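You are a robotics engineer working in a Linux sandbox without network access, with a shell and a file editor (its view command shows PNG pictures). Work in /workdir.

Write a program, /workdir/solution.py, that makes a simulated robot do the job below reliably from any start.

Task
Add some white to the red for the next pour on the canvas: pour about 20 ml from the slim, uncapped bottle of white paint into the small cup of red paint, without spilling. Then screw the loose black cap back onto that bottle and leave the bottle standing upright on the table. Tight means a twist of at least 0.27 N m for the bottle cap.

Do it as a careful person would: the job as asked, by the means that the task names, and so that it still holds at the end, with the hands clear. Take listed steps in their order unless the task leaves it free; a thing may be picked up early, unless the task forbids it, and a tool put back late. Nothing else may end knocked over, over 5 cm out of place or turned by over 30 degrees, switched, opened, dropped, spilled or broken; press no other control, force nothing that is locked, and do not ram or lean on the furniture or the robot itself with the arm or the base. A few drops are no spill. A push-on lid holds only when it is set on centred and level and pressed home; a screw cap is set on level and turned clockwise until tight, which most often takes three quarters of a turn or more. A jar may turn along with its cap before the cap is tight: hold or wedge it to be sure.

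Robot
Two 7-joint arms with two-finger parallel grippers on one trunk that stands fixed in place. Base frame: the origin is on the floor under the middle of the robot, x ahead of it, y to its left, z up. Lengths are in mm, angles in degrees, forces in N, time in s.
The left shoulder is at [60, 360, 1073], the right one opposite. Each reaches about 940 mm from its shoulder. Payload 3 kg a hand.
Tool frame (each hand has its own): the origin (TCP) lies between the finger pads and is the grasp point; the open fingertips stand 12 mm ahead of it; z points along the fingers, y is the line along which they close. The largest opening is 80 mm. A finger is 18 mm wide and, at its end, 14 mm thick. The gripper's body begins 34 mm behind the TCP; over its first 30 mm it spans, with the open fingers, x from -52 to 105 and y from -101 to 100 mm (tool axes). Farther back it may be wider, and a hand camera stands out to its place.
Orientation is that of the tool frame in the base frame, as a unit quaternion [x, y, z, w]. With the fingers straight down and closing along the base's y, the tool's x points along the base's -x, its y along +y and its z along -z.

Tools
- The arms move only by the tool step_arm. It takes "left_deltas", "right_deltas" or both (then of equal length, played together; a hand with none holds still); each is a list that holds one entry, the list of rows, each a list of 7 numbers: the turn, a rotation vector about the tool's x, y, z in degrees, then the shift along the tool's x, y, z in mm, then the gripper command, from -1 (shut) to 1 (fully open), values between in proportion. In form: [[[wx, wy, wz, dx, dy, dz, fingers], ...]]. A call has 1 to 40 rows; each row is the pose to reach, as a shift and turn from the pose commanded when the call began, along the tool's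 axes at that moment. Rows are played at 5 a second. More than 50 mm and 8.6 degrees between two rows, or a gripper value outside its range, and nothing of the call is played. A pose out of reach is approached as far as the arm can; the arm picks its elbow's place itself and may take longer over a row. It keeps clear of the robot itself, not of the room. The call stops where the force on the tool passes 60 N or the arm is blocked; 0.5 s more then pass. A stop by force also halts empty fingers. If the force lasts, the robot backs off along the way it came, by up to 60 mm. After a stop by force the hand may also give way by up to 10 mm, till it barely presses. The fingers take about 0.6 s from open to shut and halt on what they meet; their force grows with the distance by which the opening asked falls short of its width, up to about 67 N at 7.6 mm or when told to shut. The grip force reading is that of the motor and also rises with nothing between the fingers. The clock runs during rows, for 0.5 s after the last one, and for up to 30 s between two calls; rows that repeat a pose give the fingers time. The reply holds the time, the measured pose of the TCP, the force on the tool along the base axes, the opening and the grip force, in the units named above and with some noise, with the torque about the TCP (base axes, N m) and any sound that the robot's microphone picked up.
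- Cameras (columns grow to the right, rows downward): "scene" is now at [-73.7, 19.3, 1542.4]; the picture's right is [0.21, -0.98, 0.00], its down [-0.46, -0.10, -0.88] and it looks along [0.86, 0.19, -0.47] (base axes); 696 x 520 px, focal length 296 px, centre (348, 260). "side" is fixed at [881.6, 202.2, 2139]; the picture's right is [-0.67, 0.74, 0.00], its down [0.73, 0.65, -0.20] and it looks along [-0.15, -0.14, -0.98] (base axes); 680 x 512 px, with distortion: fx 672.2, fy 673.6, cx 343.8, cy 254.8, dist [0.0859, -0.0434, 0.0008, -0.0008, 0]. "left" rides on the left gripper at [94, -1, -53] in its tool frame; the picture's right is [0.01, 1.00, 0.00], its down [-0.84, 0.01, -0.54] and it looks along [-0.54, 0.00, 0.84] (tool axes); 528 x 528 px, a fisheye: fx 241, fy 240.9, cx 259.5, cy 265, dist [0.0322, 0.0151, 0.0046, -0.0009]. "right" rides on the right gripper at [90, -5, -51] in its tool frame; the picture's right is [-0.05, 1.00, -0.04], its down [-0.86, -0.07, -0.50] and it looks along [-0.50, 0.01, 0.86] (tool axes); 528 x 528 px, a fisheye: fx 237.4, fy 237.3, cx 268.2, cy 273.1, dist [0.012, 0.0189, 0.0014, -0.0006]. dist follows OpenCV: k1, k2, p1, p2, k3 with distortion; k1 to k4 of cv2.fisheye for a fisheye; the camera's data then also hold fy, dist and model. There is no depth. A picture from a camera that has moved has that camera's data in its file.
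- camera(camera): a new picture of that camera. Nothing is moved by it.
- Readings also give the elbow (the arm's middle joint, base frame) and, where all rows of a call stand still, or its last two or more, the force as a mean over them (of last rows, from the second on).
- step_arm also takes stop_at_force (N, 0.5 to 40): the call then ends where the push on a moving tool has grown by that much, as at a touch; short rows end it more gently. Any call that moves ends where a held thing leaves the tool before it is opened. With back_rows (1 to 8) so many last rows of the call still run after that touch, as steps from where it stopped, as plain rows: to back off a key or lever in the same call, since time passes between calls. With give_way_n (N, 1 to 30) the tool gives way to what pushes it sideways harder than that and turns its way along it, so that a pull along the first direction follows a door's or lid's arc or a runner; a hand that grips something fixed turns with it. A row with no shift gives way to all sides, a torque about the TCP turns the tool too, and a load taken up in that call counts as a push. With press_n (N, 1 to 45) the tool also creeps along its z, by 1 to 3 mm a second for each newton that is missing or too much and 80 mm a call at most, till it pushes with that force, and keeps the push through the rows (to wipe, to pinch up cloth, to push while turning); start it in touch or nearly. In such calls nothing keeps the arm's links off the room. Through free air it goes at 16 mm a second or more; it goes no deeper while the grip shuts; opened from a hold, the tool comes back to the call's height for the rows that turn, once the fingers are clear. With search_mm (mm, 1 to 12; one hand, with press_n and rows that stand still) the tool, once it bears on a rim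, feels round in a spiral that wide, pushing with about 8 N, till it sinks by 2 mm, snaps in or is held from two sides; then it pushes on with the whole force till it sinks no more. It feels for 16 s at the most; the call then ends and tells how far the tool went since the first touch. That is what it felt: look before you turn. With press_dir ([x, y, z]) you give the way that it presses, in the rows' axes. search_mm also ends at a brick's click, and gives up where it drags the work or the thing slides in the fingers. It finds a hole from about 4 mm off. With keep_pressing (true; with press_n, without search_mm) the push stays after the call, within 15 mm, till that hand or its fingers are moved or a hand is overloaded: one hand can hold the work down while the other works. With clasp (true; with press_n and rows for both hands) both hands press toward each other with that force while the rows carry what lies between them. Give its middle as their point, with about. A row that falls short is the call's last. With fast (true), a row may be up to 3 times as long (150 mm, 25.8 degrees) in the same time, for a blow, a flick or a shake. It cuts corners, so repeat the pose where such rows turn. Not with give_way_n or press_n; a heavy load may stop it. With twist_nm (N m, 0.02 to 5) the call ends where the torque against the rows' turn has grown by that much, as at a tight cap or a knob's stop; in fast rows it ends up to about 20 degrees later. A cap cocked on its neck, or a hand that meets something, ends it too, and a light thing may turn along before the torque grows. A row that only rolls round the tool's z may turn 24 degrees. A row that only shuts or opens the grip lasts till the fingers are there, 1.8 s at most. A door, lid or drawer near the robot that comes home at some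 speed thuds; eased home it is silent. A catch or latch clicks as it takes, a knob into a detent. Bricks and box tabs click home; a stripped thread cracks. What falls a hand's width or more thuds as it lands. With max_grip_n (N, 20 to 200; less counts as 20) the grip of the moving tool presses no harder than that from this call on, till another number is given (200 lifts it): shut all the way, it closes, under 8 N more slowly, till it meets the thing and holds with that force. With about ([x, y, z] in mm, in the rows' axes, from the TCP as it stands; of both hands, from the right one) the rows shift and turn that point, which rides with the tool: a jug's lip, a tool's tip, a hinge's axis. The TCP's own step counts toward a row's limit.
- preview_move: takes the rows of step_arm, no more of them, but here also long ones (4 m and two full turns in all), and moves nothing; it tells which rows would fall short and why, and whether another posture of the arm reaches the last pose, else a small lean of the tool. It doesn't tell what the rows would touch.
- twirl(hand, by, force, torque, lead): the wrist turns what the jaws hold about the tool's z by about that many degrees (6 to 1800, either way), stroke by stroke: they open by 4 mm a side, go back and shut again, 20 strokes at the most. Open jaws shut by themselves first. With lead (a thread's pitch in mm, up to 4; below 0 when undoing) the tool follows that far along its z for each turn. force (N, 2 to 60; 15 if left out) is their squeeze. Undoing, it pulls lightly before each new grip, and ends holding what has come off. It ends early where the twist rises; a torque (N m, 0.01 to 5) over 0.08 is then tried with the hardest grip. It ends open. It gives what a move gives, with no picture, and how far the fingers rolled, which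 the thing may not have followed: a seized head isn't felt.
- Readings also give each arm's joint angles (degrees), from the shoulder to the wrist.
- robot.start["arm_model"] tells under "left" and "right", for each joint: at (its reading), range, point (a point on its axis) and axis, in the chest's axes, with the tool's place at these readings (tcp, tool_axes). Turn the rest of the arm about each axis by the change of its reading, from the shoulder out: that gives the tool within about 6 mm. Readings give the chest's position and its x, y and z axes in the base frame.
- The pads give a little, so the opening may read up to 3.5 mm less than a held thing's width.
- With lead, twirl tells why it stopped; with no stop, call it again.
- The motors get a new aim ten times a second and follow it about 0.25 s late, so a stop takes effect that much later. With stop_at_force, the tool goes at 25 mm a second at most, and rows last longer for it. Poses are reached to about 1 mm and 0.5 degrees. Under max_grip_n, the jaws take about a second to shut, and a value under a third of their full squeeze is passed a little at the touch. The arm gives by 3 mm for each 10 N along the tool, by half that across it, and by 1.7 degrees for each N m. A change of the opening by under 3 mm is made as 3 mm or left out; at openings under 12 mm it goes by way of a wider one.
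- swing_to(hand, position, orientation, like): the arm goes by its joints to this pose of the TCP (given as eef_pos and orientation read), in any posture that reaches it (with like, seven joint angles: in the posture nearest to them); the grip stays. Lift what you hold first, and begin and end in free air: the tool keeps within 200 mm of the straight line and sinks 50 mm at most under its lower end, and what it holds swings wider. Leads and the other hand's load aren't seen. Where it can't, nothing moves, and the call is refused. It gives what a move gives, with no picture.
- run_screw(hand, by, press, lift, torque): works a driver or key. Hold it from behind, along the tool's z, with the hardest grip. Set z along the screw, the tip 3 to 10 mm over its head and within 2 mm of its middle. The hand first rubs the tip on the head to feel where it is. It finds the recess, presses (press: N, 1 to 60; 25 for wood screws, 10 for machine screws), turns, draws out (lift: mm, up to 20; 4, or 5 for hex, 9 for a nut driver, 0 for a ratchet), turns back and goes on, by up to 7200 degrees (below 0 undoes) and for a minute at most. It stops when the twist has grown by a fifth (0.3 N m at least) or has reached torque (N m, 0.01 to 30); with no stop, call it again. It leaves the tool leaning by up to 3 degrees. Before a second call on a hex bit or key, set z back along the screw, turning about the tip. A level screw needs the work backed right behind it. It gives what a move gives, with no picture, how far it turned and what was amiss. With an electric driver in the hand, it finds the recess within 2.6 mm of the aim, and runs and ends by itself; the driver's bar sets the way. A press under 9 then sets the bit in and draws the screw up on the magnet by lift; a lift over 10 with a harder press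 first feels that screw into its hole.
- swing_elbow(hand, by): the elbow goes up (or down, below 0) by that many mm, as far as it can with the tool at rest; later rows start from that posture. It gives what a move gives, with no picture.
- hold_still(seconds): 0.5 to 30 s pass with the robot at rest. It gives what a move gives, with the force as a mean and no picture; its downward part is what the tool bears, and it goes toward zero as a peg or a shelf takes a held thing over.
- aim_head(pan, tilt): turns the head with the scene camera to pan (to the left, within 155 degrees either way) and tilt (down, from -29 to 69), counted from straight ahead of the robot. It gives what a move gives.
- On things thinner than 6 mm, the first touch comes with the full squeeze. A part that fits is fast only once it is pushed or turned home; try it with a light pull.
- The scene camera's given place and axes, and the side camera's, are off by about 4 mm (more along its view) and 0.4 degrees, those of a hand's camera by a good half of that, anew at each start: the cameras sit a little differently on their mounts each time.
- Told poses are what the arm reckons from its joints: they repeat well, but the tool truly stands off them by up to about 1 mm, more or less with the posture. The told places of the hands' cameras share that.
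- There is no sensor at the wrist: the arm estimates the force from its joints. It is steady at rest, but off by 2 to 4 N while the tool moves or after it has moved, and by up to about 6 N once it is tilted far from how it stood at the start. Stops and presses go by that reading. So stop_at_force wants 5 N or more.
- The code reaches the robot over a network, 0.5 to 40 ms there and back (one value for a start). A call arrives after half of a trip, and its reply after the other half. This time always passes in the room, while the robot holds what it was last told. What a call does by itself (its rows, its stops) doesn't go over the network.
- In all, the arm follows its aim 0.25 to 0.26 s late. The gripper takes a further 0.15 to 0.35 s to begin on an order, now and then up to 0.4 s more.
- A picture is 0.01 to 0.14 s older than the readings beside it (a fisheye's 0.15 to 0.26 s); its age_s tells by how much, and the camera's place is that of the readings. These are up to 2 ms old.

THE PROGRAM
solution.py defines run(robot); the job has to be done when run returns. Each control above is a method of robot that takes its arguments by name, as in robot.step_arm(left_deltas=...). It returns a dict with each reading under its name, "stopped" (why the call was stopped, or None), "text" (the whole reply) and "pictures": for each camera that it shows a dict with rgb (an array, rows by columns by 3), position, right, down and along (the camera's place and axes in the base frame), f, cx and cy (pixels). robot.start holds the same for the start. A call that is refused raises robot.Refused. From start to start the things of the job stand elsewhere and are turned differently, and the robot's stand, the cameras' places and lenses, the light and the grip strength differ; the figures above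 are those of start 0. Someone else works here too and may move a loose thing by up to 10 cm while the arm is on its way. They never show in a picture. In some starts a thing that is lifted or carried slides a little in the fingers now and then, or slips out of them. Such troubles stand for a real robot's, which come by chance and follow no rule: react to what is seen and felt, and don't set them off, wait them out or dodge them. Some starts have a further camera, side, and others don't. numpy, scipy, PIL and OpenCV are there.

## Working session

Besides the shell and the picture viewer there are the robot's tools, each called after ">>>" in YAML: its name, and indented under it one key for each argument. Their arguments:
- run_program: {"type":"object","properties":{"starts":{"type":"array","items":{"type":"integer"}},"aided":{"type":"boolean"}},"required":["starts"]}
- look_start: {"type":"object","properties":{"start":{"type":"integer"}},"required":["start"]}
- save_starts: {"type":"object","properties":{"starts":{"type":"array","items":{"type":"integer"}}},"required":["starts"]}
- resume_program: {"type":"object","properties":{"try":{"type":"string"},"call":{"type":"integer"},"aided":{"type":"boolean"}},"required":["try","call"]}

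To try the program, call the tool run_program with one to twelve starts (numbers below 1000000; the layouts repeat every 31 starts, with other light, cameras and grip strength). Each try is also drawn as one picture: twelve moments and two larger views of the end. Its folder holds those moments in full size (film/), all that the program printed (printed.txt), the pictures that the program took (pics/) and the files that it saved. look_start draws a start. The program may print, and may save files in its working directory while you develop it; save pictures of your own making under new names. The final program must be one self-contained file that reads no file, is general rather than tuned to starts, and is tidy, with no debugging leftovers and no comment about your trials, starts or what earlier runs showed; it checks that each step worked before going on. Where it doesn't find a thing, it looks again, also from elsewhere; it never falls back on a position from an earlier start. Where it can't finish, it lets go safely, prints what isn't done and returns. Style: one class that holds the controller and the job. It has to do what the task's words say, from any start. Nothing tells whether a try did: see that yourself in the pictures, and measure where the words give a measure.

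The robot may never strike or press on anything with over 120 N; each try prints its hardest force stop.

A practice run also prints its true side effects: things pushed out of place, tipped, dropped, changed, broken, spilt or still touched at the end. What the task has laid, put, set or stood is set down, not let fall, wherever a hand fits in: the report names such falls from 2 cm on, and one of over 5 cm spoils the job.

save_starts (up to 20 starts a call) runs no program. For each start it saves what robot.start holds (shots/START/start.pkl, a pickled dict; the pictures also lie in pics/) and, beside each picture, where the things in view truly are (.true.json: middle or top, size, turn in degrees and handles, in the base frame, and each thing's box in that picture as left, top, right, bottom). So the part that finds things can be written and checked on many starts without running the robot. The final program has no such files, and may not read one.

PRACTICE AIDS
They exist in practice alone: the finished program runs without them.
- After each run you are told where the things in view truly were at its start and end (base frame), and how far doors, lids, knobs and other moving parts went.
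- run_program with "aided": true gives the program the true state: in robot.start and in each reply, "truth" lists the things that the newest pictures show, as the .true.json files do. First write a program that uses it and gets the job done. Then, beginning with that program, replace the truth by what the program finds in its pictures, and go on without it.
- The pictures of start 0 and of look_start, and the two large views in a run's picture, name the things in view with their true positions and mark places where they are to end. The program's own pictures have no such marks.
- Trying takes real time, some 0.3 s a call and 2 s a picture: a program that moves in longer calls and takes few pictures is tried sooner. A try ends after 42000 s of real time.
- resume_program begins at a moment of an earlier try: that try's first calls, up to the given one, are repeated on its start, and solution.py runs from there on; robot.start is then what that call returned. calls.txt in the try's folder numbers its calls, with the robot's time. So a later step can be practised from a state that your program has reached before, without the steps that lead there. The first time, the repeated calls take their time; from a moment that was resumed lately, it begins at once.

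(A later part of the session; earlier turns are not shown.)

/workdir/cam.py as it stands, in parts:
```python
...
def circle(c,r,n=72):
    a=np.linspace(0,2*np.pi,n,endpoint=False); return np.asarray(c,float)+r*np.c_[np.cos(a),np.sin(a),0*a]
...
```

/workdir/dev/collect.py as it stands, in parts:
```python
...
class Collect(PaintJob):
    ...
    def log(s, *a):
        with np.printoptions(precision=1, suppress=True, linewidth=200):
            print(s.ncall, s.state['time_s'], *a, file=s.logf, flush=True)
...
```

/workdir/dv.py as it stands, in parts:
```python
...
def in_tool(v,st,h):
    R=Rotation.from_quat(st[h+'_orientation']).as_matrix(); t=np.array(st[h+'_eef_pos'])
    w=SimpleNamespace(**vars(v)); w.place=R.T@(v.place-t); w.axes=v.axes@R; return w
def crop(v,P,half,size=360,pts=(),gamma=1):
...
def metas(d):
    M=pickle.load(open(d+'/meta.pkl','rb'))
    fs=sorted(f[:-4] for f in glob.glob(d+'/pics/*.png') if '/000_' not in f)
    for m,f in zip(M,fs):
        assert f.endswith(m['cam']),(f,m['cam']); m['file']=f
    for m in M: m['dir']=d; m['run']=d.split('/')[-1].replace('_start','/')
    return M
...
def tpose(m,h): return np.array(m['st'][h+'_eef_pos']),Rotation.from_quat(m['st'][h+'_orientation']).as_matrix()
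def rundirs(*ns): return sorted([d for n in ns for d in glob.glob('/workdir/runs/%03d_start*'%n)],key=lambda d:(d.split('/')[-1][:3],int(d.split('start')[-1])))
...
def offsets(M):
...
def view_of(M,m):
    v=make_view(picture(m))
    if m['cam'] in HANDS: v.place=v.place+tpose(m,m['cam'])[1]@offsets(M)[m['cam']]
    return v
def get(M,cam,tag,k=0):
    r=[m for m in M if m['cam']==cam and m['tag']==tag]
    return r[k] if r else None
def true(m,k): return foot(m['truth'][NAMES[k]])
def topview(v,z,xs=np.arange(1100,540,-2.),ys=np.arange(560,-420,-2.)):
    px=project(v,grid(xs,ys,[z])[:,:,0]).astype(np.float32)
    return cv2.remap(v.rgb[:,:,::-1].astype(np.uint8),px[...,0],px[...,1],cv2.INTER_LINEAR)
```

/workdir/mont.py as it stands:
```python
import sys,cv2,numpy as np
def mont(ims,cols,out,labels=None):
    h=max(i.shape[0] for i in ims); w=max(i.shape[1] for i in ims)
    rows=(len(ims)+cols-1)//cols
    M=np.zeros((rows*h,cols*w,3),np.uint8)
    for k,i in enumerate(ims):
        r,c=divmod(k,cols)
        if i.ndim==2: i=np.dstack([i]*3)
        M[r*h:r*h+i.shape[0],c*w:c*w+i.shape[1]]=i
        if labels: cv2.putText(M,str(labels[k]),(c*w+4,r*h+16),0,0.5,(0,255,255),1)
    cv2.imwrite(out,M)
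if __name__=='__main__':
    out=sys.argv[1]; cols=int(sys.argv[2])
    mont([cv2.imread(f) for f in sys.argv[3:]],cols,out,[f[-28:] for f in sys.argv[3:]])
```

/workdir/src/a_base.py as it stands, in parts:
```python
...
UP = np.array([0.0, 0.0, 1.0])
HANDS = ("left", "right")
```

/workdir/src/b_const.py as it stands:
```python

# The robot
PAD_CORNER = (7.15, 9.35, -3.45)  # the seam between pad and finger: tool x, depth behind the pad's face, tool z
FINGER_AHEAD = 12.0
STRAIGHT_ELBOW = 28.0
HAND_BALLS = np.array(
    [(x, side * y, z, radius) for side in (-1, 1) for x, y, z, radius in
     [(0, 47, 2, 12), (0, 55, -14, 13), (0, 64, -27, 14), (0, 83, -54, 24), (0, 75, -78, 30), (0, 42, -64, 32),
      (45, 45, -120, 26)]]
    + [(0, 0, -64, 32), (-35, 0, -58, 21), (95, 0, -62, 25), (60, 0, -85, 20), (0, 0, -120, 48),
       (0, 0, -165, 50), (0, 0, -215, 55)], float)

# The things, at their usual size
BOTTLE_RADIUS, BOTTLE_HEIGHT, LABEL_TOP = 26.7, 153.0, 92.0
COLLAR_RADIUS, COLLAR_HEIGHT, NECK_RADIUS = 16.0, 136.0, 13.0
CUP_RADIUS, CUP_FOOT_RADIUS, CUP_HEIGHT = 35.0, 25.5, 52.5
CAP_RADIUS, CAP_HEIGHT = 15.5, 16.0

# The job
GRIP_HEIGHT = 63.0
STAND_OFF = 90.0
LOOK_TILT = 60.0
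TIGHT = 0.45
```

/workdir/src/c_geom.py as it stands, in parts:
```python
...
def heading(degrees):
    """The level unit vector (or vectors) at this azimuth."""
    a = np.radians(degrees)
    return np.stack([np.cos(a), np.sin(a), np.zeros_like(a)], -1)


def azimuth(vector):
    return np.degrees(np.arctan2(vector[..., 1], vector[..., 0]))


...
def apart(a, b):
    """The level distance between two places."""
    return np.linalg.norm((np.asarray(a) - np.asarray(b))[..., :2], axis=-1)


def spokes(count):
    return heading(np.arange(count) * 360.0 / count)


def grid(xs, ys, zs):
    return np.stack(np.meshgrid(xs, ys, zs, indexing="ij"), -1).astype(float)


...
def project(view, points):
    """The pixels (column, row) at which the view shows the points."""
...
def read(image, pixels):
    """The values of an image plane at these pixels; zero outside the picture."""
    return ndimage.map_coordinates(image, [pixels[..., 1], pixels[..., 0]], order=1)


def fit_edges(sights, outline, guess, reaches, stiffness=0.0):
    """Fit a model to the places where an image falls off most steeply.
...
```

View /workdir/v/a.png

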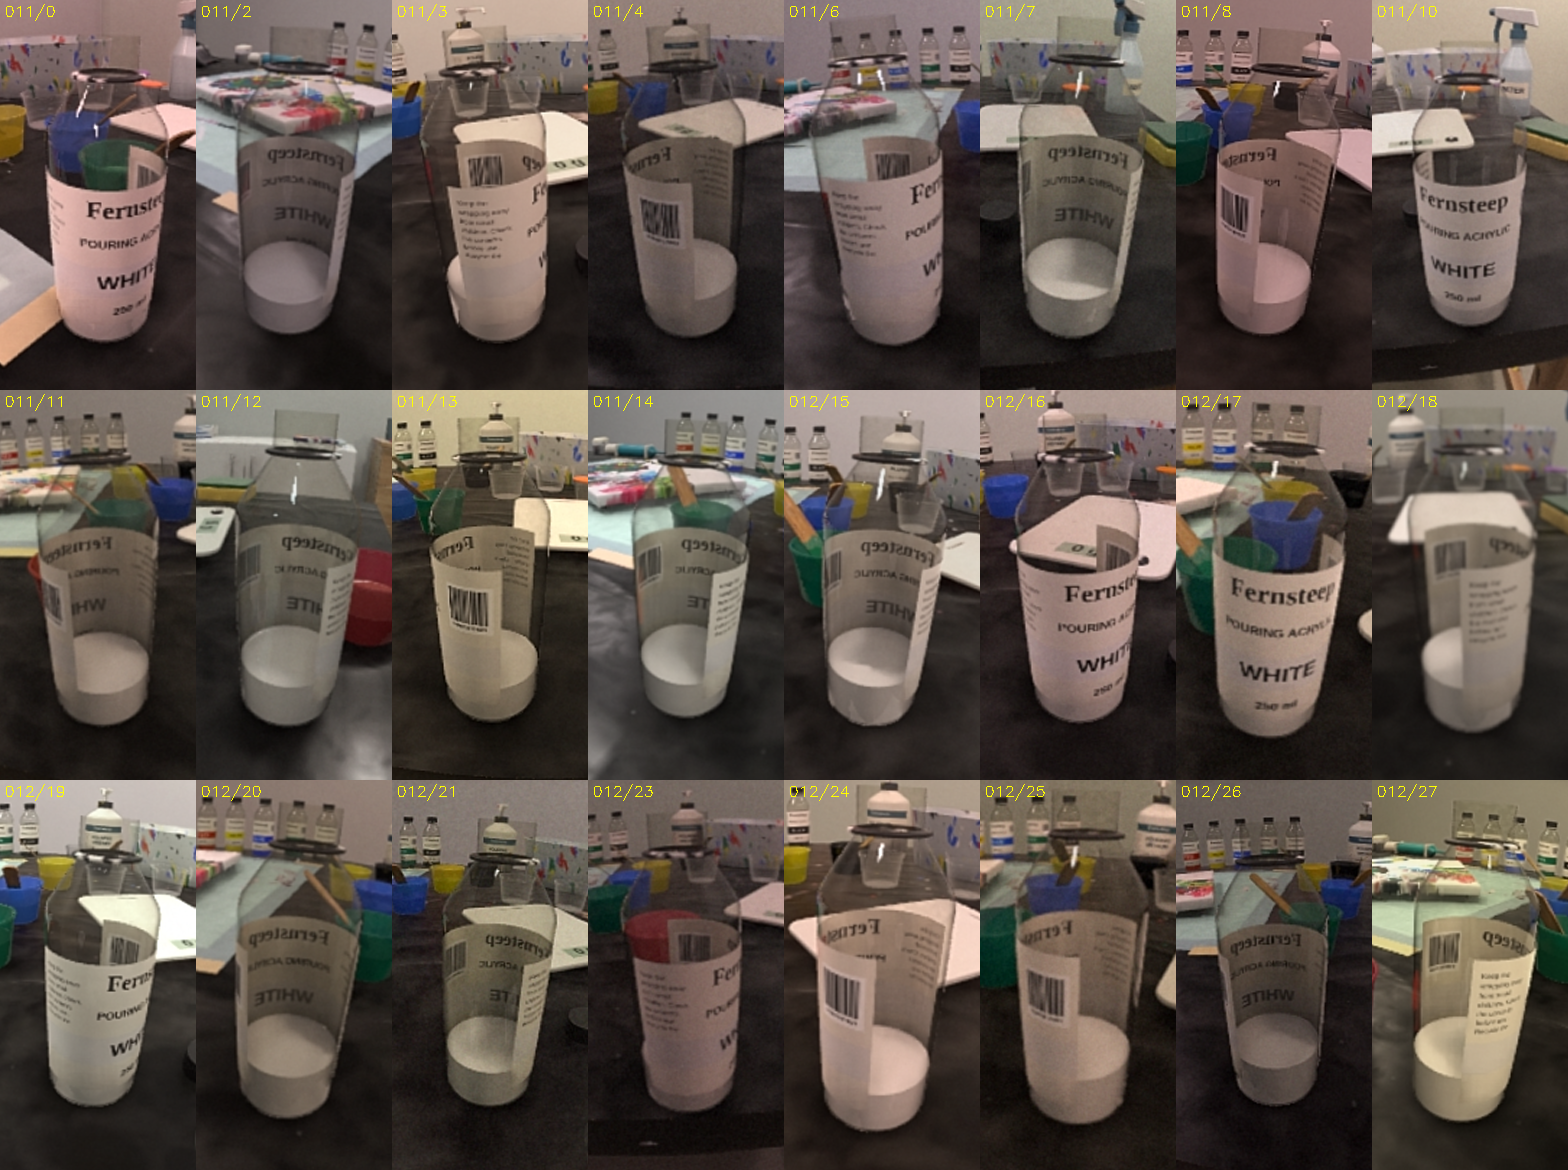

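```bash
cd /workdir && cat > src/e_see.py <<'EOF'


def clear_sight(view, gap):
    """The part of a hand camera's picture that the hand itself leaves free. The view is in the tool frame."""
    rows, columns = view.grey.shape
    mask = np.zeros((rows, columns), np.float32)
    cv2.circle(mask, np.round(view.centre).astype(int).tolist(), int(0.535 * rows), 1, -1)
    edge = project(view, grid([20], np.linspace(-110, 110, 23), [-35]).reshape(-1, 3))
    shapes = [np.vstack([edge, [columns + 50, 2 * rows], [-50, 2 * rows]])]
    for side in (-1, 1):
        corners = [(x, side * (gap / 2 + y), z) for x in (-11, 11) for y, z in [(-2, 14), (15, 14), (38, -36), (8, -36)]]
        shapes.append(cv2.convexHull(project(view, np.array(corners, float)).astype(np.float32)))
    for shape in shapes:
        cv2.fillPoly(mask, [np.round(shape).astype(np.int32)], 0)
    return mask


# ---------------------------------------------------------------- finding things

def silhouette(view, foot, radii, heights, counts):
    """The outline of an upright cone for fit_edges: counts gives the points on its foot, each side and its top."""
    foot = np.asarray(foot, float)[..., None, :]
    toward = view.place - foot
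    flare = (radii[1] - radii[0]) / (heights[1] - heights[0])
    width = radii[0] + flare * (toward[..., 2] - heights[0])
    half = np.degrees(np.arccos(np.clip(width / np.maximum(apart(view.place, foot), 1), -1, 1)))
    low, side, top = ((np.arange(n) + 0.5) / max(n, 1) for n in counts)
    angle = np.concatenate([half * (2 * low - 1), half + 0 * side, -half + 0 * side, half + (360 - 2 * half) * top], -1)
    rise = np.concatenate([0 * low, side, side, 1 + 0 * top])[:, None]
    outward = heading(azimuth(toward) + angle)
    points = foot + np.interp(rise, [0, 1], radii) * outward + np.interp(rise, [0, 1], heights) * UP
    return points, np.where((rise > 0) & (rise < 1), UP + flare * outward, np.cross(UP, outward)), outward


def ring(centre, radius, count=72):
    """A level circle for fit_edges."""
    outward = spokes(count)
    return centre + radius * outward, np.cross(UP, outward), outward
EOF
cat > t.py <<'EOF'
from dv import *
ims=[];lab=[]
for d in rundirs(11)[:4]:
    M=metas(d)
    for c,t in (('left','survey'),('right','near')):
        m=get(M,c,t)
        if m is None: continue
        v=view_of(M,m); k=clear_sight(in_tool(v,m['st'],c),m['st'][c+'_finger_gap'])
        im=v.rgb[:,:,::-1].astype(np.uint8).copy(); cs,_=cv2.findContours(k.astype(np.uint8),cv2.RETR_LIST,1); cv2.drawContours(im,cs,-1,(0,255,0)); ims.append(im)
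mont(ims[:6],3,'v/a.png')
for d in rundirs(11,12):
    M=metas(d)
    for c in HANDS:
        v=view_of(M,get(M,c,'survey')); yy,xx=np.mgrid[:528,:528]; r=np.hypot(xx-v.centre[0],yy-v.centre[1]); print('%d'%np.percentile(r[(v.grey>40)],99.9),end=' ')
EOF
python3 t.py
```

```text
289 278 278 296 291 297 278 280 286 267 284 280 273 264 265 274 289 294 281 295 264 271 275 271 265 269 269 270 295 286 287 272 264 268 276 273 264 271 268 265 295 264 300 268 264 286 277 288 
```

View /workdir/v/a.png

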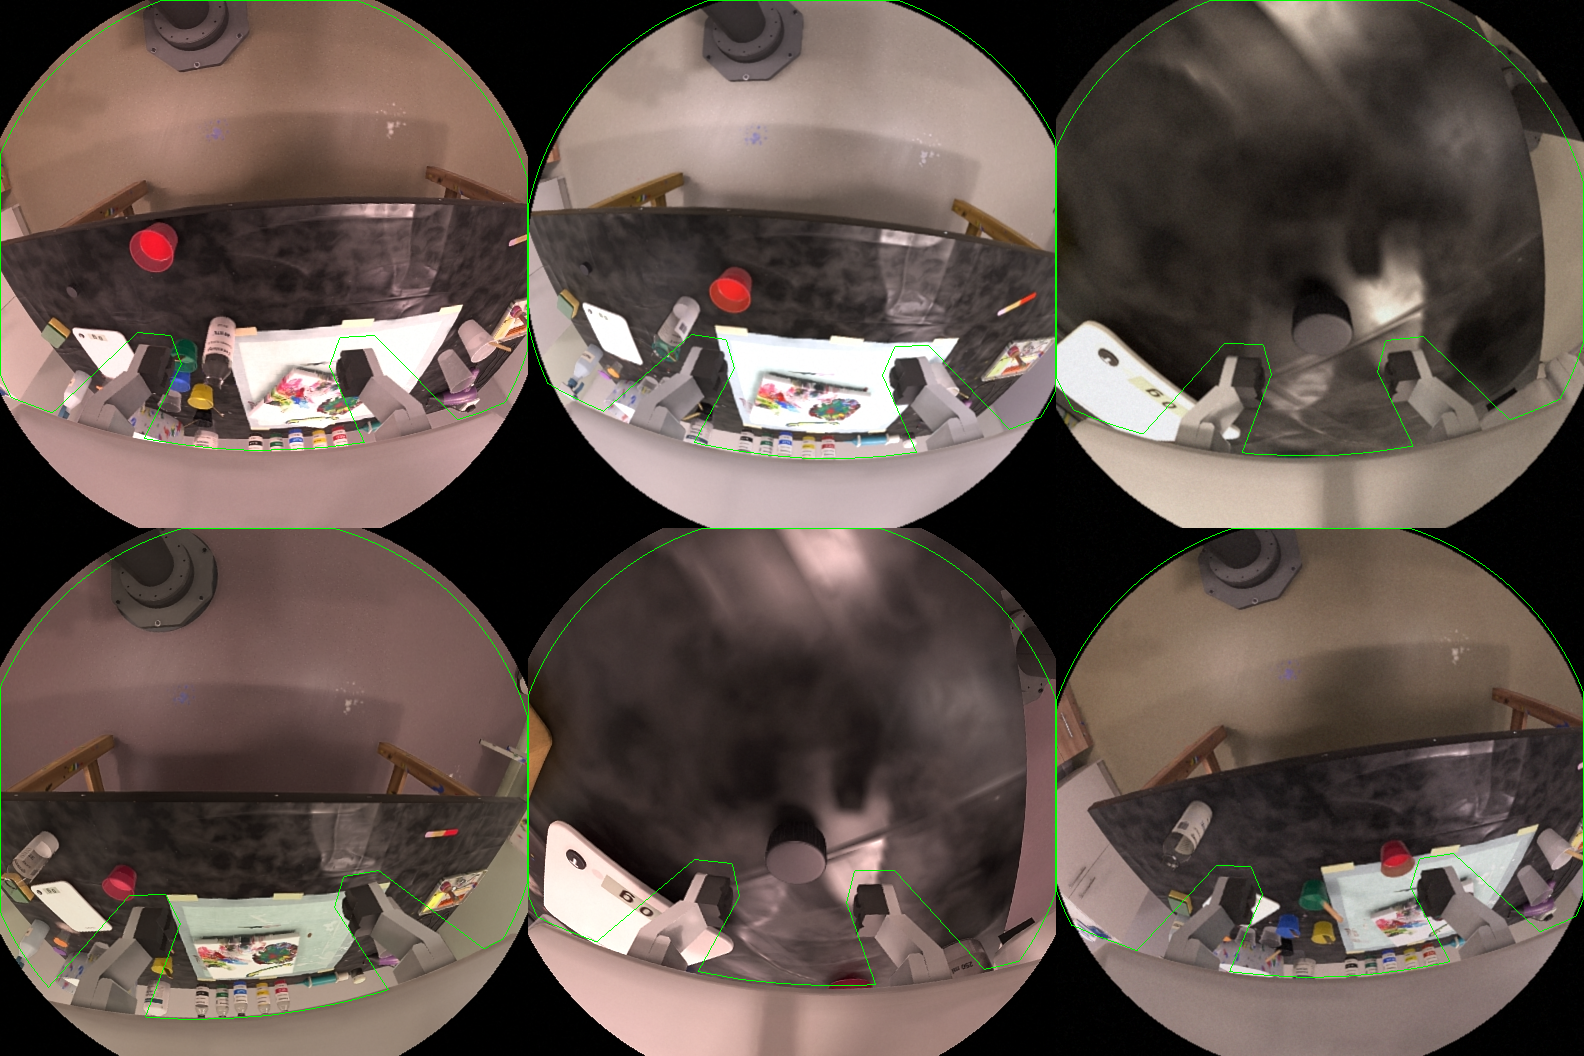

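```bash
cd /workdir && python3 - <<'EOF'
s=open('src/e_see.py').read()
s=s.replace("""    mask = np.zeros((rows, columns), np.float32)
    cv2.circle(mask, np.round(view.centre).astype(int).tolist(), int(0.535 * rows), 1, -1)
""","""    off_centre = np.hypot(np.arange(columns) - view.centre[0], np.arange(rows)[:, None] - view.centre[1])
    mask = (off_centre < np.percentile(off_centre[view.grey > 30], 99.9) - 3).astype(np.float32)
""").replace("[(-2, 14), (15, 14), (38, -36), (8, -36)]","[(-2, 13), (14, 13), (34, -36), (8, -36)]").replace("(-11, 11)","(-10, 10)")
s=s.replace("""

# ---------------------------------------------------------------- finding things
""","""

def colour_cast(view):
    \"\"\"The colour that this camera gives the table's black top, scaled to a mean of one.\"\"\"
    pixels = project(view, grid(np.arange(730, 870, 8), np.arange(-240, 420, 8), [TABLE_HEIGHT]))
    pixels = pixels[read(view.valid, pixels) > 0.99]
    return np.array([np.median(read(view.rgb[..., c], pixels) / (read(view.grey, pixels) + 0.01)) for c in range(3)])


def add_planes(view, cast):
    \"\"\"Take the colour cast out, and work out how white and how red each pixel is.\"\"\"
    view.rgb = view.rgb / cast.astype(np.float32)
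    red, green, blue = cv2.split(cv2.GaussianBlur(view.rgb, (0, 0), 0.7))
    view.white = np.sqrt(np.minimum(np.minimum(red, green), blue))
    view.red = (red - green) / (red + green + 20)


# ---------------------------------------------------------------- finding things
""")
open('src/e_see.py','w').write(s)
s=open('src/b_const.py').read()
s=s.replace("# The things, at their usual size\n","# The things, at their usual size\nTABLE_HEIGHT = 800.0\n")
open('src/b_const.py','w').write(s)
s=open('dv.py').read()
s=s.replace("""    if m['cam'] in HANDS: v.place=v.place+tpose(m,m['cam'])[1]@offsets(M)[m['cam']]
    return v
""","""    c=m['cam']
    if c in HANDS:
        v.place=v.place+tpose(m,c)[1]@offsets(M)[c]; v.valid=clear_sight(in_tool(v,m['st'],c),m['st'][c+'_finger_gap'])
    if (m['dir'],c) not in _cast:
        first=[x for x in M if x['cam']==c][0]
        if first is m: _cast[m['dir'],c]=colour_cast(v)
        else: view_of(M,first)
    add_planes(v,_cast[m['dir'],c])
    return v
_cast={}
""")
open('dv.py','w').write(s)
EOF
cat > t.py <<'EOF'
from dv import *
A=[];B=[];ims=[]
for d in rundirs(11,12):
    M=metas(d); ms=[m for m in M if m['tag'].startswith('survey') and m['cam']!='scene']+[get(M,'left',t) for t in('up','tilt0')]
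    vs=[view_of(M,m) for m in ms]; c=true(ms[0],'cup'); b=true(ms[0],'bottle')
    p,sh,co=fit_edges([(v,v.red) for v in vs[:-1]],lambda v,p:silhouette(v,p[:3],p[3:5],(0,p[5]),(12,8,24)),[*c,25.5,35,52.5],(4,2,2))
    A.append([*(p[:3]-c),*p[3:],sh,co])
    vs=vs[:-1]+[view_of(M,get(M,'left','pre'))]
    def ol(v,p):
        a=silhouette(v,p[:3],(p[3],p[3]),(0,25),(16,0,0)); b=silhouette(v,p[:3],(p[4],p[4]),(10,85),(0,16,0))
        return [np.concatenate(x) for x in zip(a,b)]
    p,sh,co=fit_edges([(v,v.white) for v in vs],ol,[*b,25.5,26.7],(4,2,2))
    B.append([*(p[:3]-b),*p[3:],sh,co])
for X in A,B: X=np.array(X); print(X.mean(0),X.std(0),X.min(0),X.max(0),sep='\n')
EOF
python3 t.py
```

```text
[ 1.31 -1.13 -3.07 25.11 36.86 55.01  0.56  0.08]
[1.73 2.16 4.52 4.7  1.51 4.61 0.1  0.01]
[ -2.61  -6.65 -17.43  14.12  33.93  45.15   0.37   0.07]
[ 4.16  1.71  2.73 30.83 39.06 67.27  0.79  0.1 ]
[ 1.71  0.09  2.11 26.76 27.57  0.7   1.76]
[1.6  0.76 2.39 0.81 0.59 0.08 0.19]
[-4.5  -1.42 -1.45 25.25 26.42  0.54  1.39]
[ 3.59  1.94  7.78 28.55 28.71  0.87  2.17]
```

```bash
cd /workdir && cat > t.py <<'EOF'
from dv import *
ims=[];lab=[]
for d in rundirs(11,12)[::5]:
    M=metas(d)
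    for c,t in (('left','survey'),('left','survey2'),('right','survey3'),('left','up'),('left','tilt0'),('left','tilt60')):
        m=get(M,c,t); v=view_of(M,m); cc=true(m,'cup'); dist=np.linalg.norm(cc+26*UP-v.place)
        ims.append(crop(v,cc+30*UP,240*52/dist,260,[silhouette(v,cc,(25.5,35),(0,52.5),(20,12,40))[0]],.7)); lab.append(m['run']+c+t)
mont(ims,6,'v/a.png',lab)
EOF
python3 t.py
```

```text
(no output)
```

View /workdir/v/a.png

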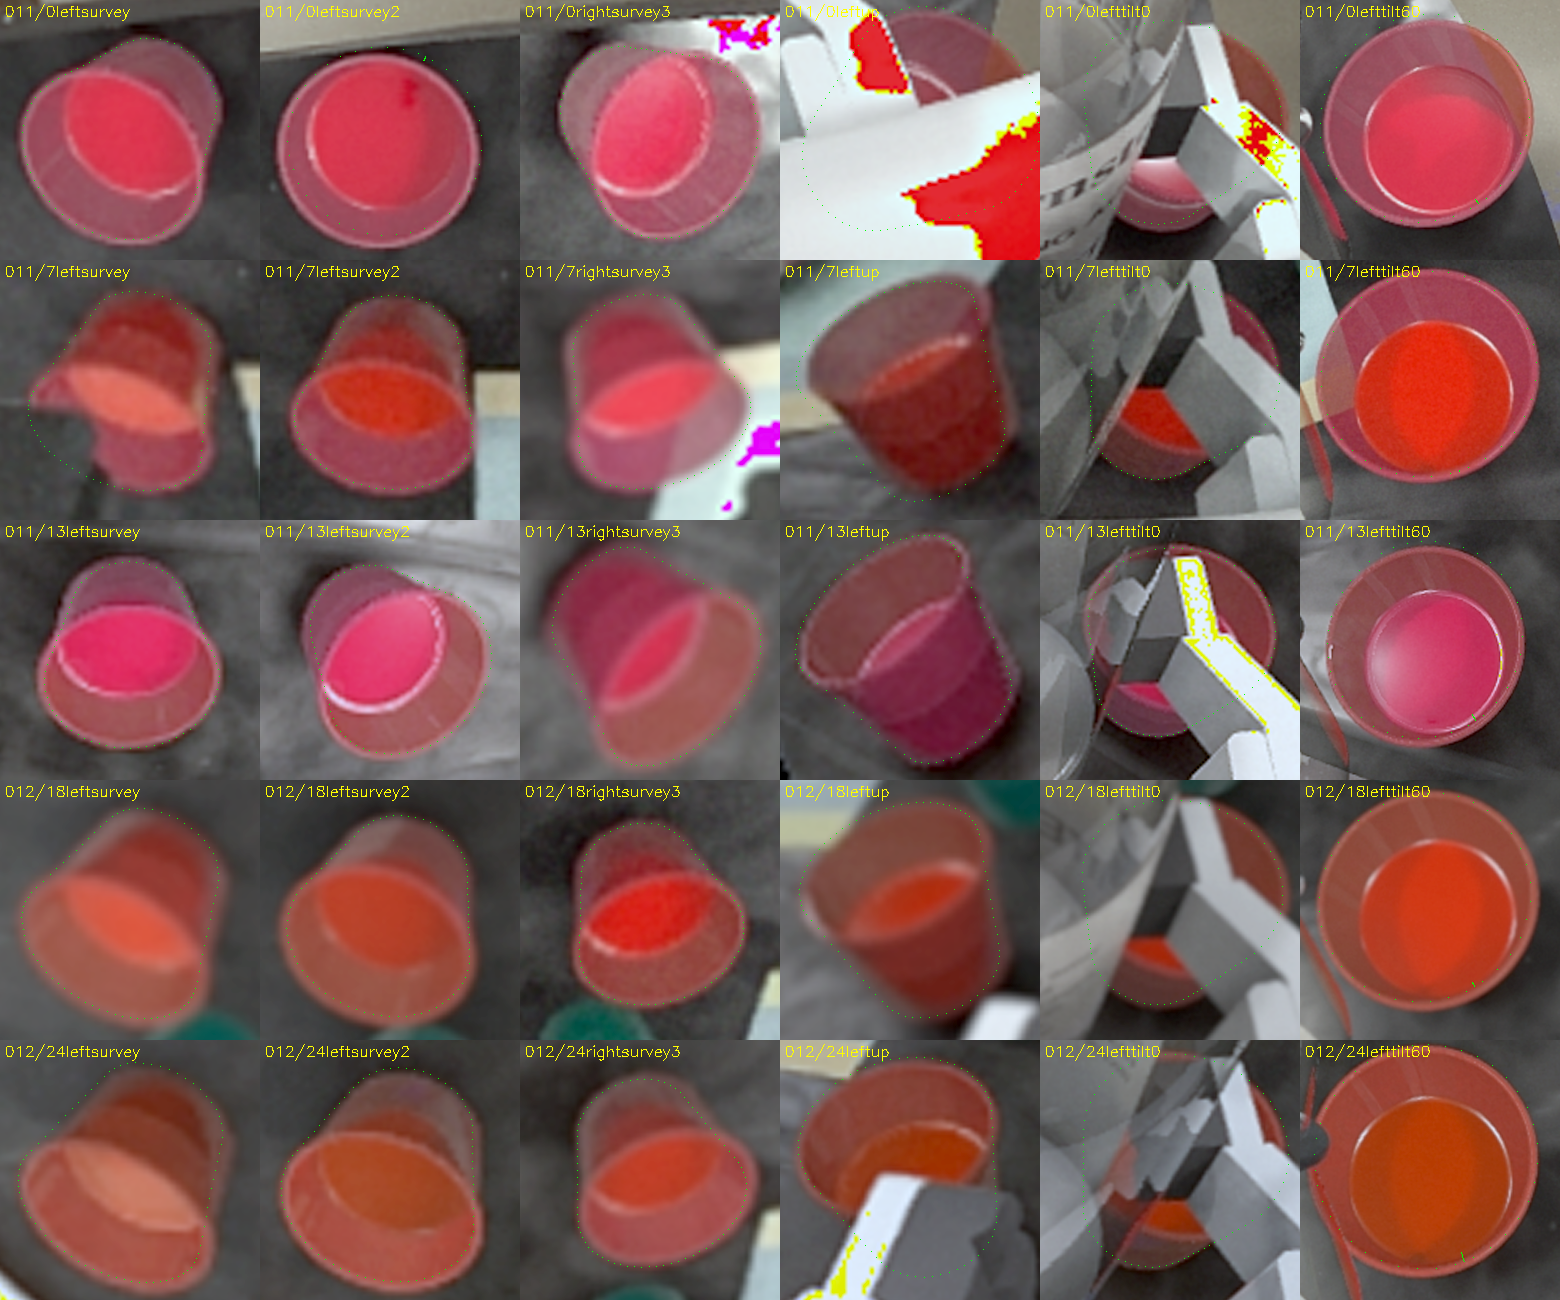

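```bash
cd /workdir && sed -i 's/v.rgb\[:,:,::-1\].astype(np.uint8)/np.clip(v.rgb[:,:,::-1],0,255).astype(np.uint8)/g' dv.py && cat >> src/e_see.py <<'EOF'


def cup_outline(view, foot, scale=1.0):
    return silhouette(view, foot, (CUP_FOOT_RADIUS * scale, CUP_RADIUS * scale), (0, CUP_HEIGHT * scale), (6, 4, 14))


def bottle_outline(view, foot, scale=1.0):
    return silhouette(view, foot, (BOTTLE_RADIUS * scale,) * 2, (2, 0.8 * LABEL_TOP * scale), (12, 8, 0))


def spot(views, plane, full_step, outline, feet):
    """The foot at which an outline best stands out in an image plane, and the share of it that does."""
    feet = feet.reshape(-1, 3)
    total, count = np.zeros(len(feet)), np.zeros(len(feet))
    for view in views:
        image = getattr(view, plane)
        points, _, outward = outline(view, feet)
        inside, outside = project(view, points - 6 * outward), project(view, points + 6 * outward)
        seen = read(view.valid, (inside + outside) / 2)
        total += (seen * np.clip((read(image, inside) - read(image, outside)) / full_step, -0.5, 1)).sum(1)
        count += seen.sum(1) + 0.3 * (1 - seen).sum(1)
    best = np.argmax(total / count)
    return feet[best], total[best] / count[best]
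EOF
cat > t.py <<'EOF'
from dv import *
import time
for d in rundirs(11,12):
    M=metas(d); ms=[get(M,*k) for k in(('scene','survey'),('left','survey'),('right','survey'))]
    vs=[view_of(M,m) for m in ms]; c=true(ms[-1],'cup'); b=true(ms[-1],'bottle'); t=time.time()
    G=grid(np.arange(600,1000,8),np.arange(-380,520,8),[800.])
    pc,sc=spot(vs,'red',0.15,cup_outline,G); pb,sb=spot(vs,'white',2,bottle_outline,G); t=time.time()-t
    sc2=spot(vs,'red',0.15,cup_outline,G[apart(G,c)>50])[1]; pb2,sb2=spot(vs,'white',2,bottle_outline,G[apart(G,b)>50])
    print(ms[0]['run'],pc-c,'%.2f %.2f'%(sc,sc2),pb-b,'%.2f %.2f'%(sb,sb2),pb2-b,'%.1f'%t)
EOF
python3 t.py
```

```text
011/0 [ 5.  3. -4.] 0.95 0.21 [  76. -282.   -4.] 0.53 0.53 [  76. -282.   -4.] 0.3
011/2 [ 0. -1. -3.] 0.99 0.23 [ 4.  2. -3.] 0.88 0.56 [  92. -254.   -3.] 0.3
011/3 [3. 0. 7.] 0.92 0.22 [-2. -3.  7.] 0.93 0.50 [150. -35.   7.] 0.3
011/4 [ 3.  6. -3.] 0.89 0.28 [ 1.  0. -3.] 0.88 0.57 [193. 264.  -3.] 0.3
011/6 [11.  6. -7.] 0.94 0.26 [ 3. -2. -7.] 0.80 0.47 [ 179. -250.   -7.] 0.3
011/7 [ 1. -4.  7.] 0.76 0.26 [ 4. -3.  7.] 0.82 0.58 [260.  77.   7.] 0.3
011/8 [10.  6. -9.] 0.89 0.20 [ 6.  1. -9.] 0.87 0.50 [150. 217.  -9.] 0.3
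011/10 [-10.  -6.   8.] 0.93 0.39 [ 3. -3.  8.] 0.94 0.52 [267. 109.   8.] 0.3
011/11 [-1. -4.  5.] 0.81 0.27 [2. 1. 5.] 0.87 0.53 [ 178. -175.    5.] 0.3
011/12 [ 3. -2.  2.] 1.00 0.16 [ 0. -3.  2.] 0.85 0.54 [160. 133.   2.] 0.2
011/13 [ 8.  7. -5.] 0.93 0.34 [ 9.  7. -5.] 0.68 0.48 [241. 255.  -5.] 0.2
011/14 [-5. -6.  6.] 0.93 0.24 [-1. -4.  6.] 0.87 0.51 [ 95. 180.   6.] 0.2
012/15 [2. 6. 0.] 0.99 0.38 [-2.  2.  0.] 1.00 0.51 [  94. -198.    0.] 0.3
012/16 [-5.  0.  9.] 0.95 0.30 [-3.  5.  9.] 0.96 0.53 [133. -67.   9.] 0.3
012/17 [ 2. -8.  4.] 0.87 0.56 [-3. -2.  4.] 0.96 0.54 [  29. -170.    4.] 0.3
012/18 [-3.  2.  1.] 0.99 0.23 [-2.  3.  1.] 0.93 0.58 [254.  51.   1.] 0.3
012/19 [ 4.  1. -3.] 0.99 0.29 [ 1. -5. -3.] 1.00 0.45 [177. -85.  -3.] 0.3
012/20 [ 0. -2. -2.] 0.96 0.27 [ 8. -4. -2.] 0.86 0.40 [ 88. 388.  -2.] 0.3
012/21 [ 2. -5. -4.] 0.94 0.32 [ 2. -5. -4.] 0.80 0.53 [186. 275.  -4.] 0.2
012/23 [ 3.  0. -2.] 0.95 0.26 [ 5.  0. -2.] 0.85 0.49 [ 253. -168.   -2.] 0.3
012/24 [-9.  5.  1.] 0.81 0.24 [4. 4. 1.] 0.92 0.38 [116. -12.   1.] 0.2
012/25 [10.  1. -7.] 0.92 0.30 [ 5.  6. -7.] 0.83 0.53 [ 109. -178.   -7.] 0.3
012/26 [11.  7. -7.] 0.88 0.26 [ 3.  3. -7.] 0.82 0.53 [ 203. -277.   -7.] 0.3
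012/27 [-1.  2.  5.] 1.00 0.24 [-2. -2.  5.] 0.95 0.61 [ 118. -194.    5.] 0.3
```

```bash
cd /workdir && python3 - <<'EOF'
s=open('src/e_see.py').read()
s=s[:s.index("def spot(")]+'''def likely_feet(sights, full_step, outline, feet, count):
    """The feet, well apart from each other, at which an outline stands out best in the images."""
    feet = feet.reshape(-1, 3)
    total, weight = np.zeros(len(feet)), np.zeros(len(feet))
    for view, image in sights:
        points, _, outward = outline(view, feet)
        inside, outside = project(view, points - 5 * outward), project(view, points + 5 * outward)
        seen = read(view.valid, (inside + outside) / 2)
        total += (seen * np.clip((read(image, inside) - read(image, outside)) / full_step, 0, 1)).sum(1)
        weight += (0.3 + 0.7 * seen).sum(1)
    scores, found = total / weight, []
    for _ in range(count):
        found.append((feet[scores.argmax()], scores.max()))
        scores = np.where(apart(feet, found[-1][0]) < 30, 0, scores)
    return found
'''
s=s.replace("""    view.white = np.sqrt(np.minimum(np.minimum(red, green), blue))
    view.red = (red - green) / (red + green + 20)
""","""    view.white = np.minimum(np.minimum(red, green), blue)
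    view.red = red - 1.15 * green
""")
open('src/e_see.py','w').write(s)
EOF
cat > t.py <<'EOF'
from dv import *
import time
E=[]
for d in rundirs(11,12):
    M=metas(d); ms=[get(M,*k) for k in(('scene','survey'),('left','survey'),('right','survey'),('right','survey3'))]
    vs=[view_of(M,m) for m in ms]; c=true(ms[-1],'cup'); b=true(ms[-1],'bottle'); t=time.time()
    G=grid(np.arange(600,1000,6),np.arange(-380,520,6),[790,800.,810]); out=[]
    for pl,full,ol,tr in(('red',15,cup_outline,c),('white',30,bottle_outline,b)):
        S=[(v,getattr(v,pl)) for v in vs]
        R=[(*fit_edges(S,ol,f,(4,2)),sc) for f,sc in likely_feet(S,full,ol,G,4)]
        good=[r for r in R if apart(r[0],tr)<15]; bad=[r for r in R if apart(r[0],tr)>=15]
        g=good[0]; out+=[g[0]-tr,'sc %.2f/%.2f sh %.2f/%.2f prod %.2f/%.2f'%(g[3],max(r[3] for r in bad),g[1],max(r[1] for r in bad),g[1]*g[3],max(r[1]*r[3] for r in bad))]
    E.append([*out[0],*out[2]]); print(ms[0]['run'],*out,'%.1f'%(time.time()-t))
print(np.mean(E,0),np.std(E,0))
EOF
python3 t.py
```

```text
011/0 [0.62 0.01 0.94] sc 0.99/0.59 sh 0.62/0.30 prod 0.62/0.18 [-2.74 -2.32  4.08] sc 0.64/0.59 sh 0.48/0.42 prod 0.31/0.25 2.6
011/2 [-1.36 -0.97  0.05] sc 1.00/0.51 sh 0.81/0.30 prod 0.81/0.15 [ 1.37  0.22 -0.66] sc 0.94/0.60 sh 0.78/0.53 prod 0.73/0.32 2.4
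011/3 [ 0.56 -0.46  1.57] sc 0.96/0.51 sh 0.62/0.21 prod 0.60/0.10 [ 2.51 -1.2   0.82] sc 0.97/0.56 sh 0.72/0.37 prod 0.70/0.20 2.4
011/4 [ 7.02  5.57 -3.58] sc 1.00/0.43 sh 0.73/0.34 prod 0.73/0.15 [1.46 0.7  0.04] sc 0.90/0.60 sh 0.67/0.46 prod 0.60/0.23 2.4
011/6 [ 0.1  -0.97  0.74] sc 1.00/0.67 sh 0.66/0.44 prod 0.66/0.30 [ 1.15 -0.65  1.05] sc 0.97/0.55 sh 0.65/0.47 prod 0.63/0.25 2.4Traceback (most recent call last):
  File "/workdir/t.py", line 12, in <module>
    g=good[0]; out+=[g[0]-tr,'sc %.2f/%.2f sh %.2f/%.2f prod %.2f/%.2f'%(g[3],max(r[3] for r in bad),g[1],max(r[1] for r in bad),g[1]*g[3],max(r[1]*r[3] for r in bad))]
                                                                              ~~~^^^^^^^^^^^^^^^^^^^
ValueError: max() iterable argument is empty
```

```bash
cd /workdir && cat >> src/e_see.py <<'EOF'


def find_standing(sights, full_step, outline, feet, tries=3):
    """The foot of the thing with this outline, and how sure that is (0 to 1)."""
    fits = [(fit_edges(sights, outline, foot, (4, 2), stiffness=np.array([0, 0, 0.3 if len(sights) > 1 else 30])), score)
            for foot, score in likely_feet(sights, full_step, outline, feet, tries)]
    return max(((foot, share * score) for (foot, share, _), score in fits), key=lambda fit: fit[1])


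def front_edge(views, table):
    """A point on the table's front edge and the level direction from there onto the table."""
    starts = grid(np.arange(520, 780, 2.0), [50], [table - TABLE_THICKNESS]).reshape(-1, 1, 1, 3)
    inward = heading(np.arange(-25, 25.1, 0.5))[:, None]
    lines = starts + np.cross(UP, inward) * np.arange(-300, 351, 25)[:, None]
    step = 0
    for view in views:
        image = np.log(cv2.GaussianBlur(view.rgb.max(2), (0, 0), 1.0) + 10)
        floor, face = (read(image, project(view, lines + side * 7 * inward)) for side in (-1, 1))
        step = step + np.percentile(floor - face, 30, axis=-1)
    start, direction = np.unravel_index(step.argmax(), step.shape)
    return starts[start, 0, 0], inward[direction, 0]


def unlike_table(views, places):
    """Which places look lighter than the black table, and which look coloured, in every view that shows them."""
    light = coloured = covered = True
    for view in views:
        pixels = project(view, places)
        rgb = np.stack([read(cv2.blur(view.rgb[..., c], (3, 3)), pixels) for c in range(3)], -1)
        hidden = read(view.valid, pixels) < 0.5
        dark, bright = np.percentile(rgb.max(-1)[~hidden], [25, 95])
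        light = rgb.max(-1) > 0.7 * dark + 0.3 * bright
        vivid = np.ptp(rgb, axis=-1) > 0.4 * rgb.max(-1) + 5
        covered, coloured = covered & (light | vivid | hidden), coloured & (vivid | hidden)
    return covered, coloured
EOF
sed -i 's/^TABLE_HEIGHT = 800.0/TABLE_HEIGHT, TABLE_THICKNESS = 800.0, 35.0/' src/b_const.py
cat > t.py <<'EOF'
from dv import *
import time
ims=[];lab=[]
for d in rundirs(11,12):
    M=metas(d); ms=[get(M,*k) for k in(('scene','survey3'),('left','survey'),('right','survey'),('right','survey3'))]
    vs=[view_of(M,m) for m in ms]; c=true(ms[-1],'cup'); z=c[2]
    p,n=front_edge(vs[1:],z); p2,n2=front_edge(vs[:1],z); print(ms[0]['run'],p,azimuth(n),p2,azimuth(n2))
    G=grid(np.arange(1100,560,-3.),np.arange(640,-500,-3.),[z])[:,:,0]
    cov,_=unlike_table(vs,G); _,col=unlike_table(vs,G+35*UP); on=(G-p)@n>0
    im=topview(vs[0],z,np.arange(1100,560,-3.),np.arange(640,-500,-3.))
    for k,cl in((cov&on,(0,255,0)),(col&on,(255,0,255)),(on,(255,255,0))):
        cs,_=cv2.findContours(k.astype(np.uint8),cv2.RETR_LIST,1); cv2.drawContours(im,cs,-1,cl)
    ims.append(im); lab.append(ms[0]['run'])
mont(ims,4,'v/a.png',lab)
EOF
python3 t.py | head -8
```

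```text
011/0 [648.  50. 769.] 6.000000000000001 [630.  50. 769.] 5.5
011/2 [618.  50. 768.] -2.5 [616.  50. 768.] -3.0000000000000004
011/3 [686.  50. 758.] -6.5 [682.  50. 758.] -7.0
011/4 [698.  50. 768.] 6.5 [692.  50. 768.] 7.0
011/6 [632.  50. 772.] 2.5 [624.  50. 772.] 1.0
011/7 [662.  50. 758.] 2.5 [664.  50. 758.] 2.0
011/8 [680.  50. 774.] -1.5000000000000002 [676.  50. 774.] -1.5000000000000002
011/10 [624.  50. 757.] 3.0000000000000004 [618.  50. 757.] 2.0
```

View /workdir/v/a.png

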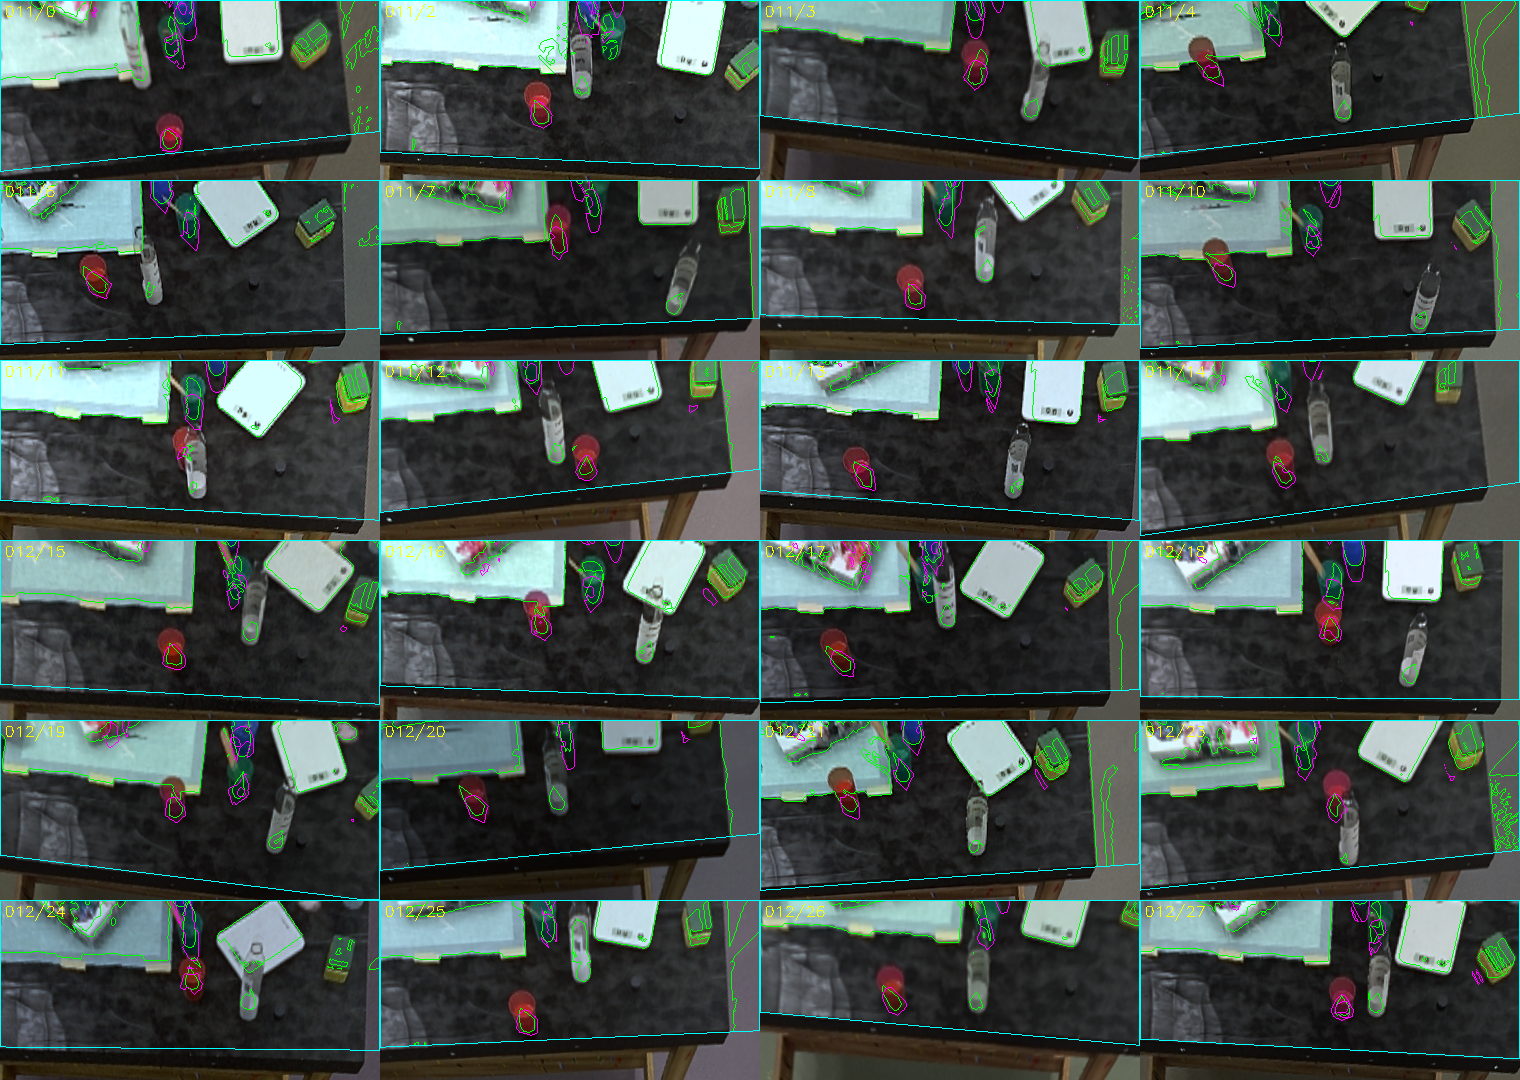

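```bash
cd /workdir && cat > t.py <<'EOF'
from dv import *
ims=[];lab=[]
for d in rundirs(11,12)[:24]:
    M=metas(d)
    for c,t in (('right','survey'),('right','survey2'),('right','far'),('right','mid'),('right','near'),('right','lifted')):
        m=get(M,c,t)
        if m is None: ims.append(np.zeros((130,130,3),np.uint8)); lab.append(''); continue
        v=view_of(M,m); cc=true(m if t=='lifted' else get(M,'left','set'),'cap'); dist=np.linalg.norm(cc+8*UP-v.place)
        ims.append(crop(v,cc+8*UP,240*36/dist,130,[],.6)); lab.append(m['run'][4:] if t=='survey' else '')
mont(ims,12,'v/a.png',lab)
EOF
python3 t.py
```

```text
(no output)
```

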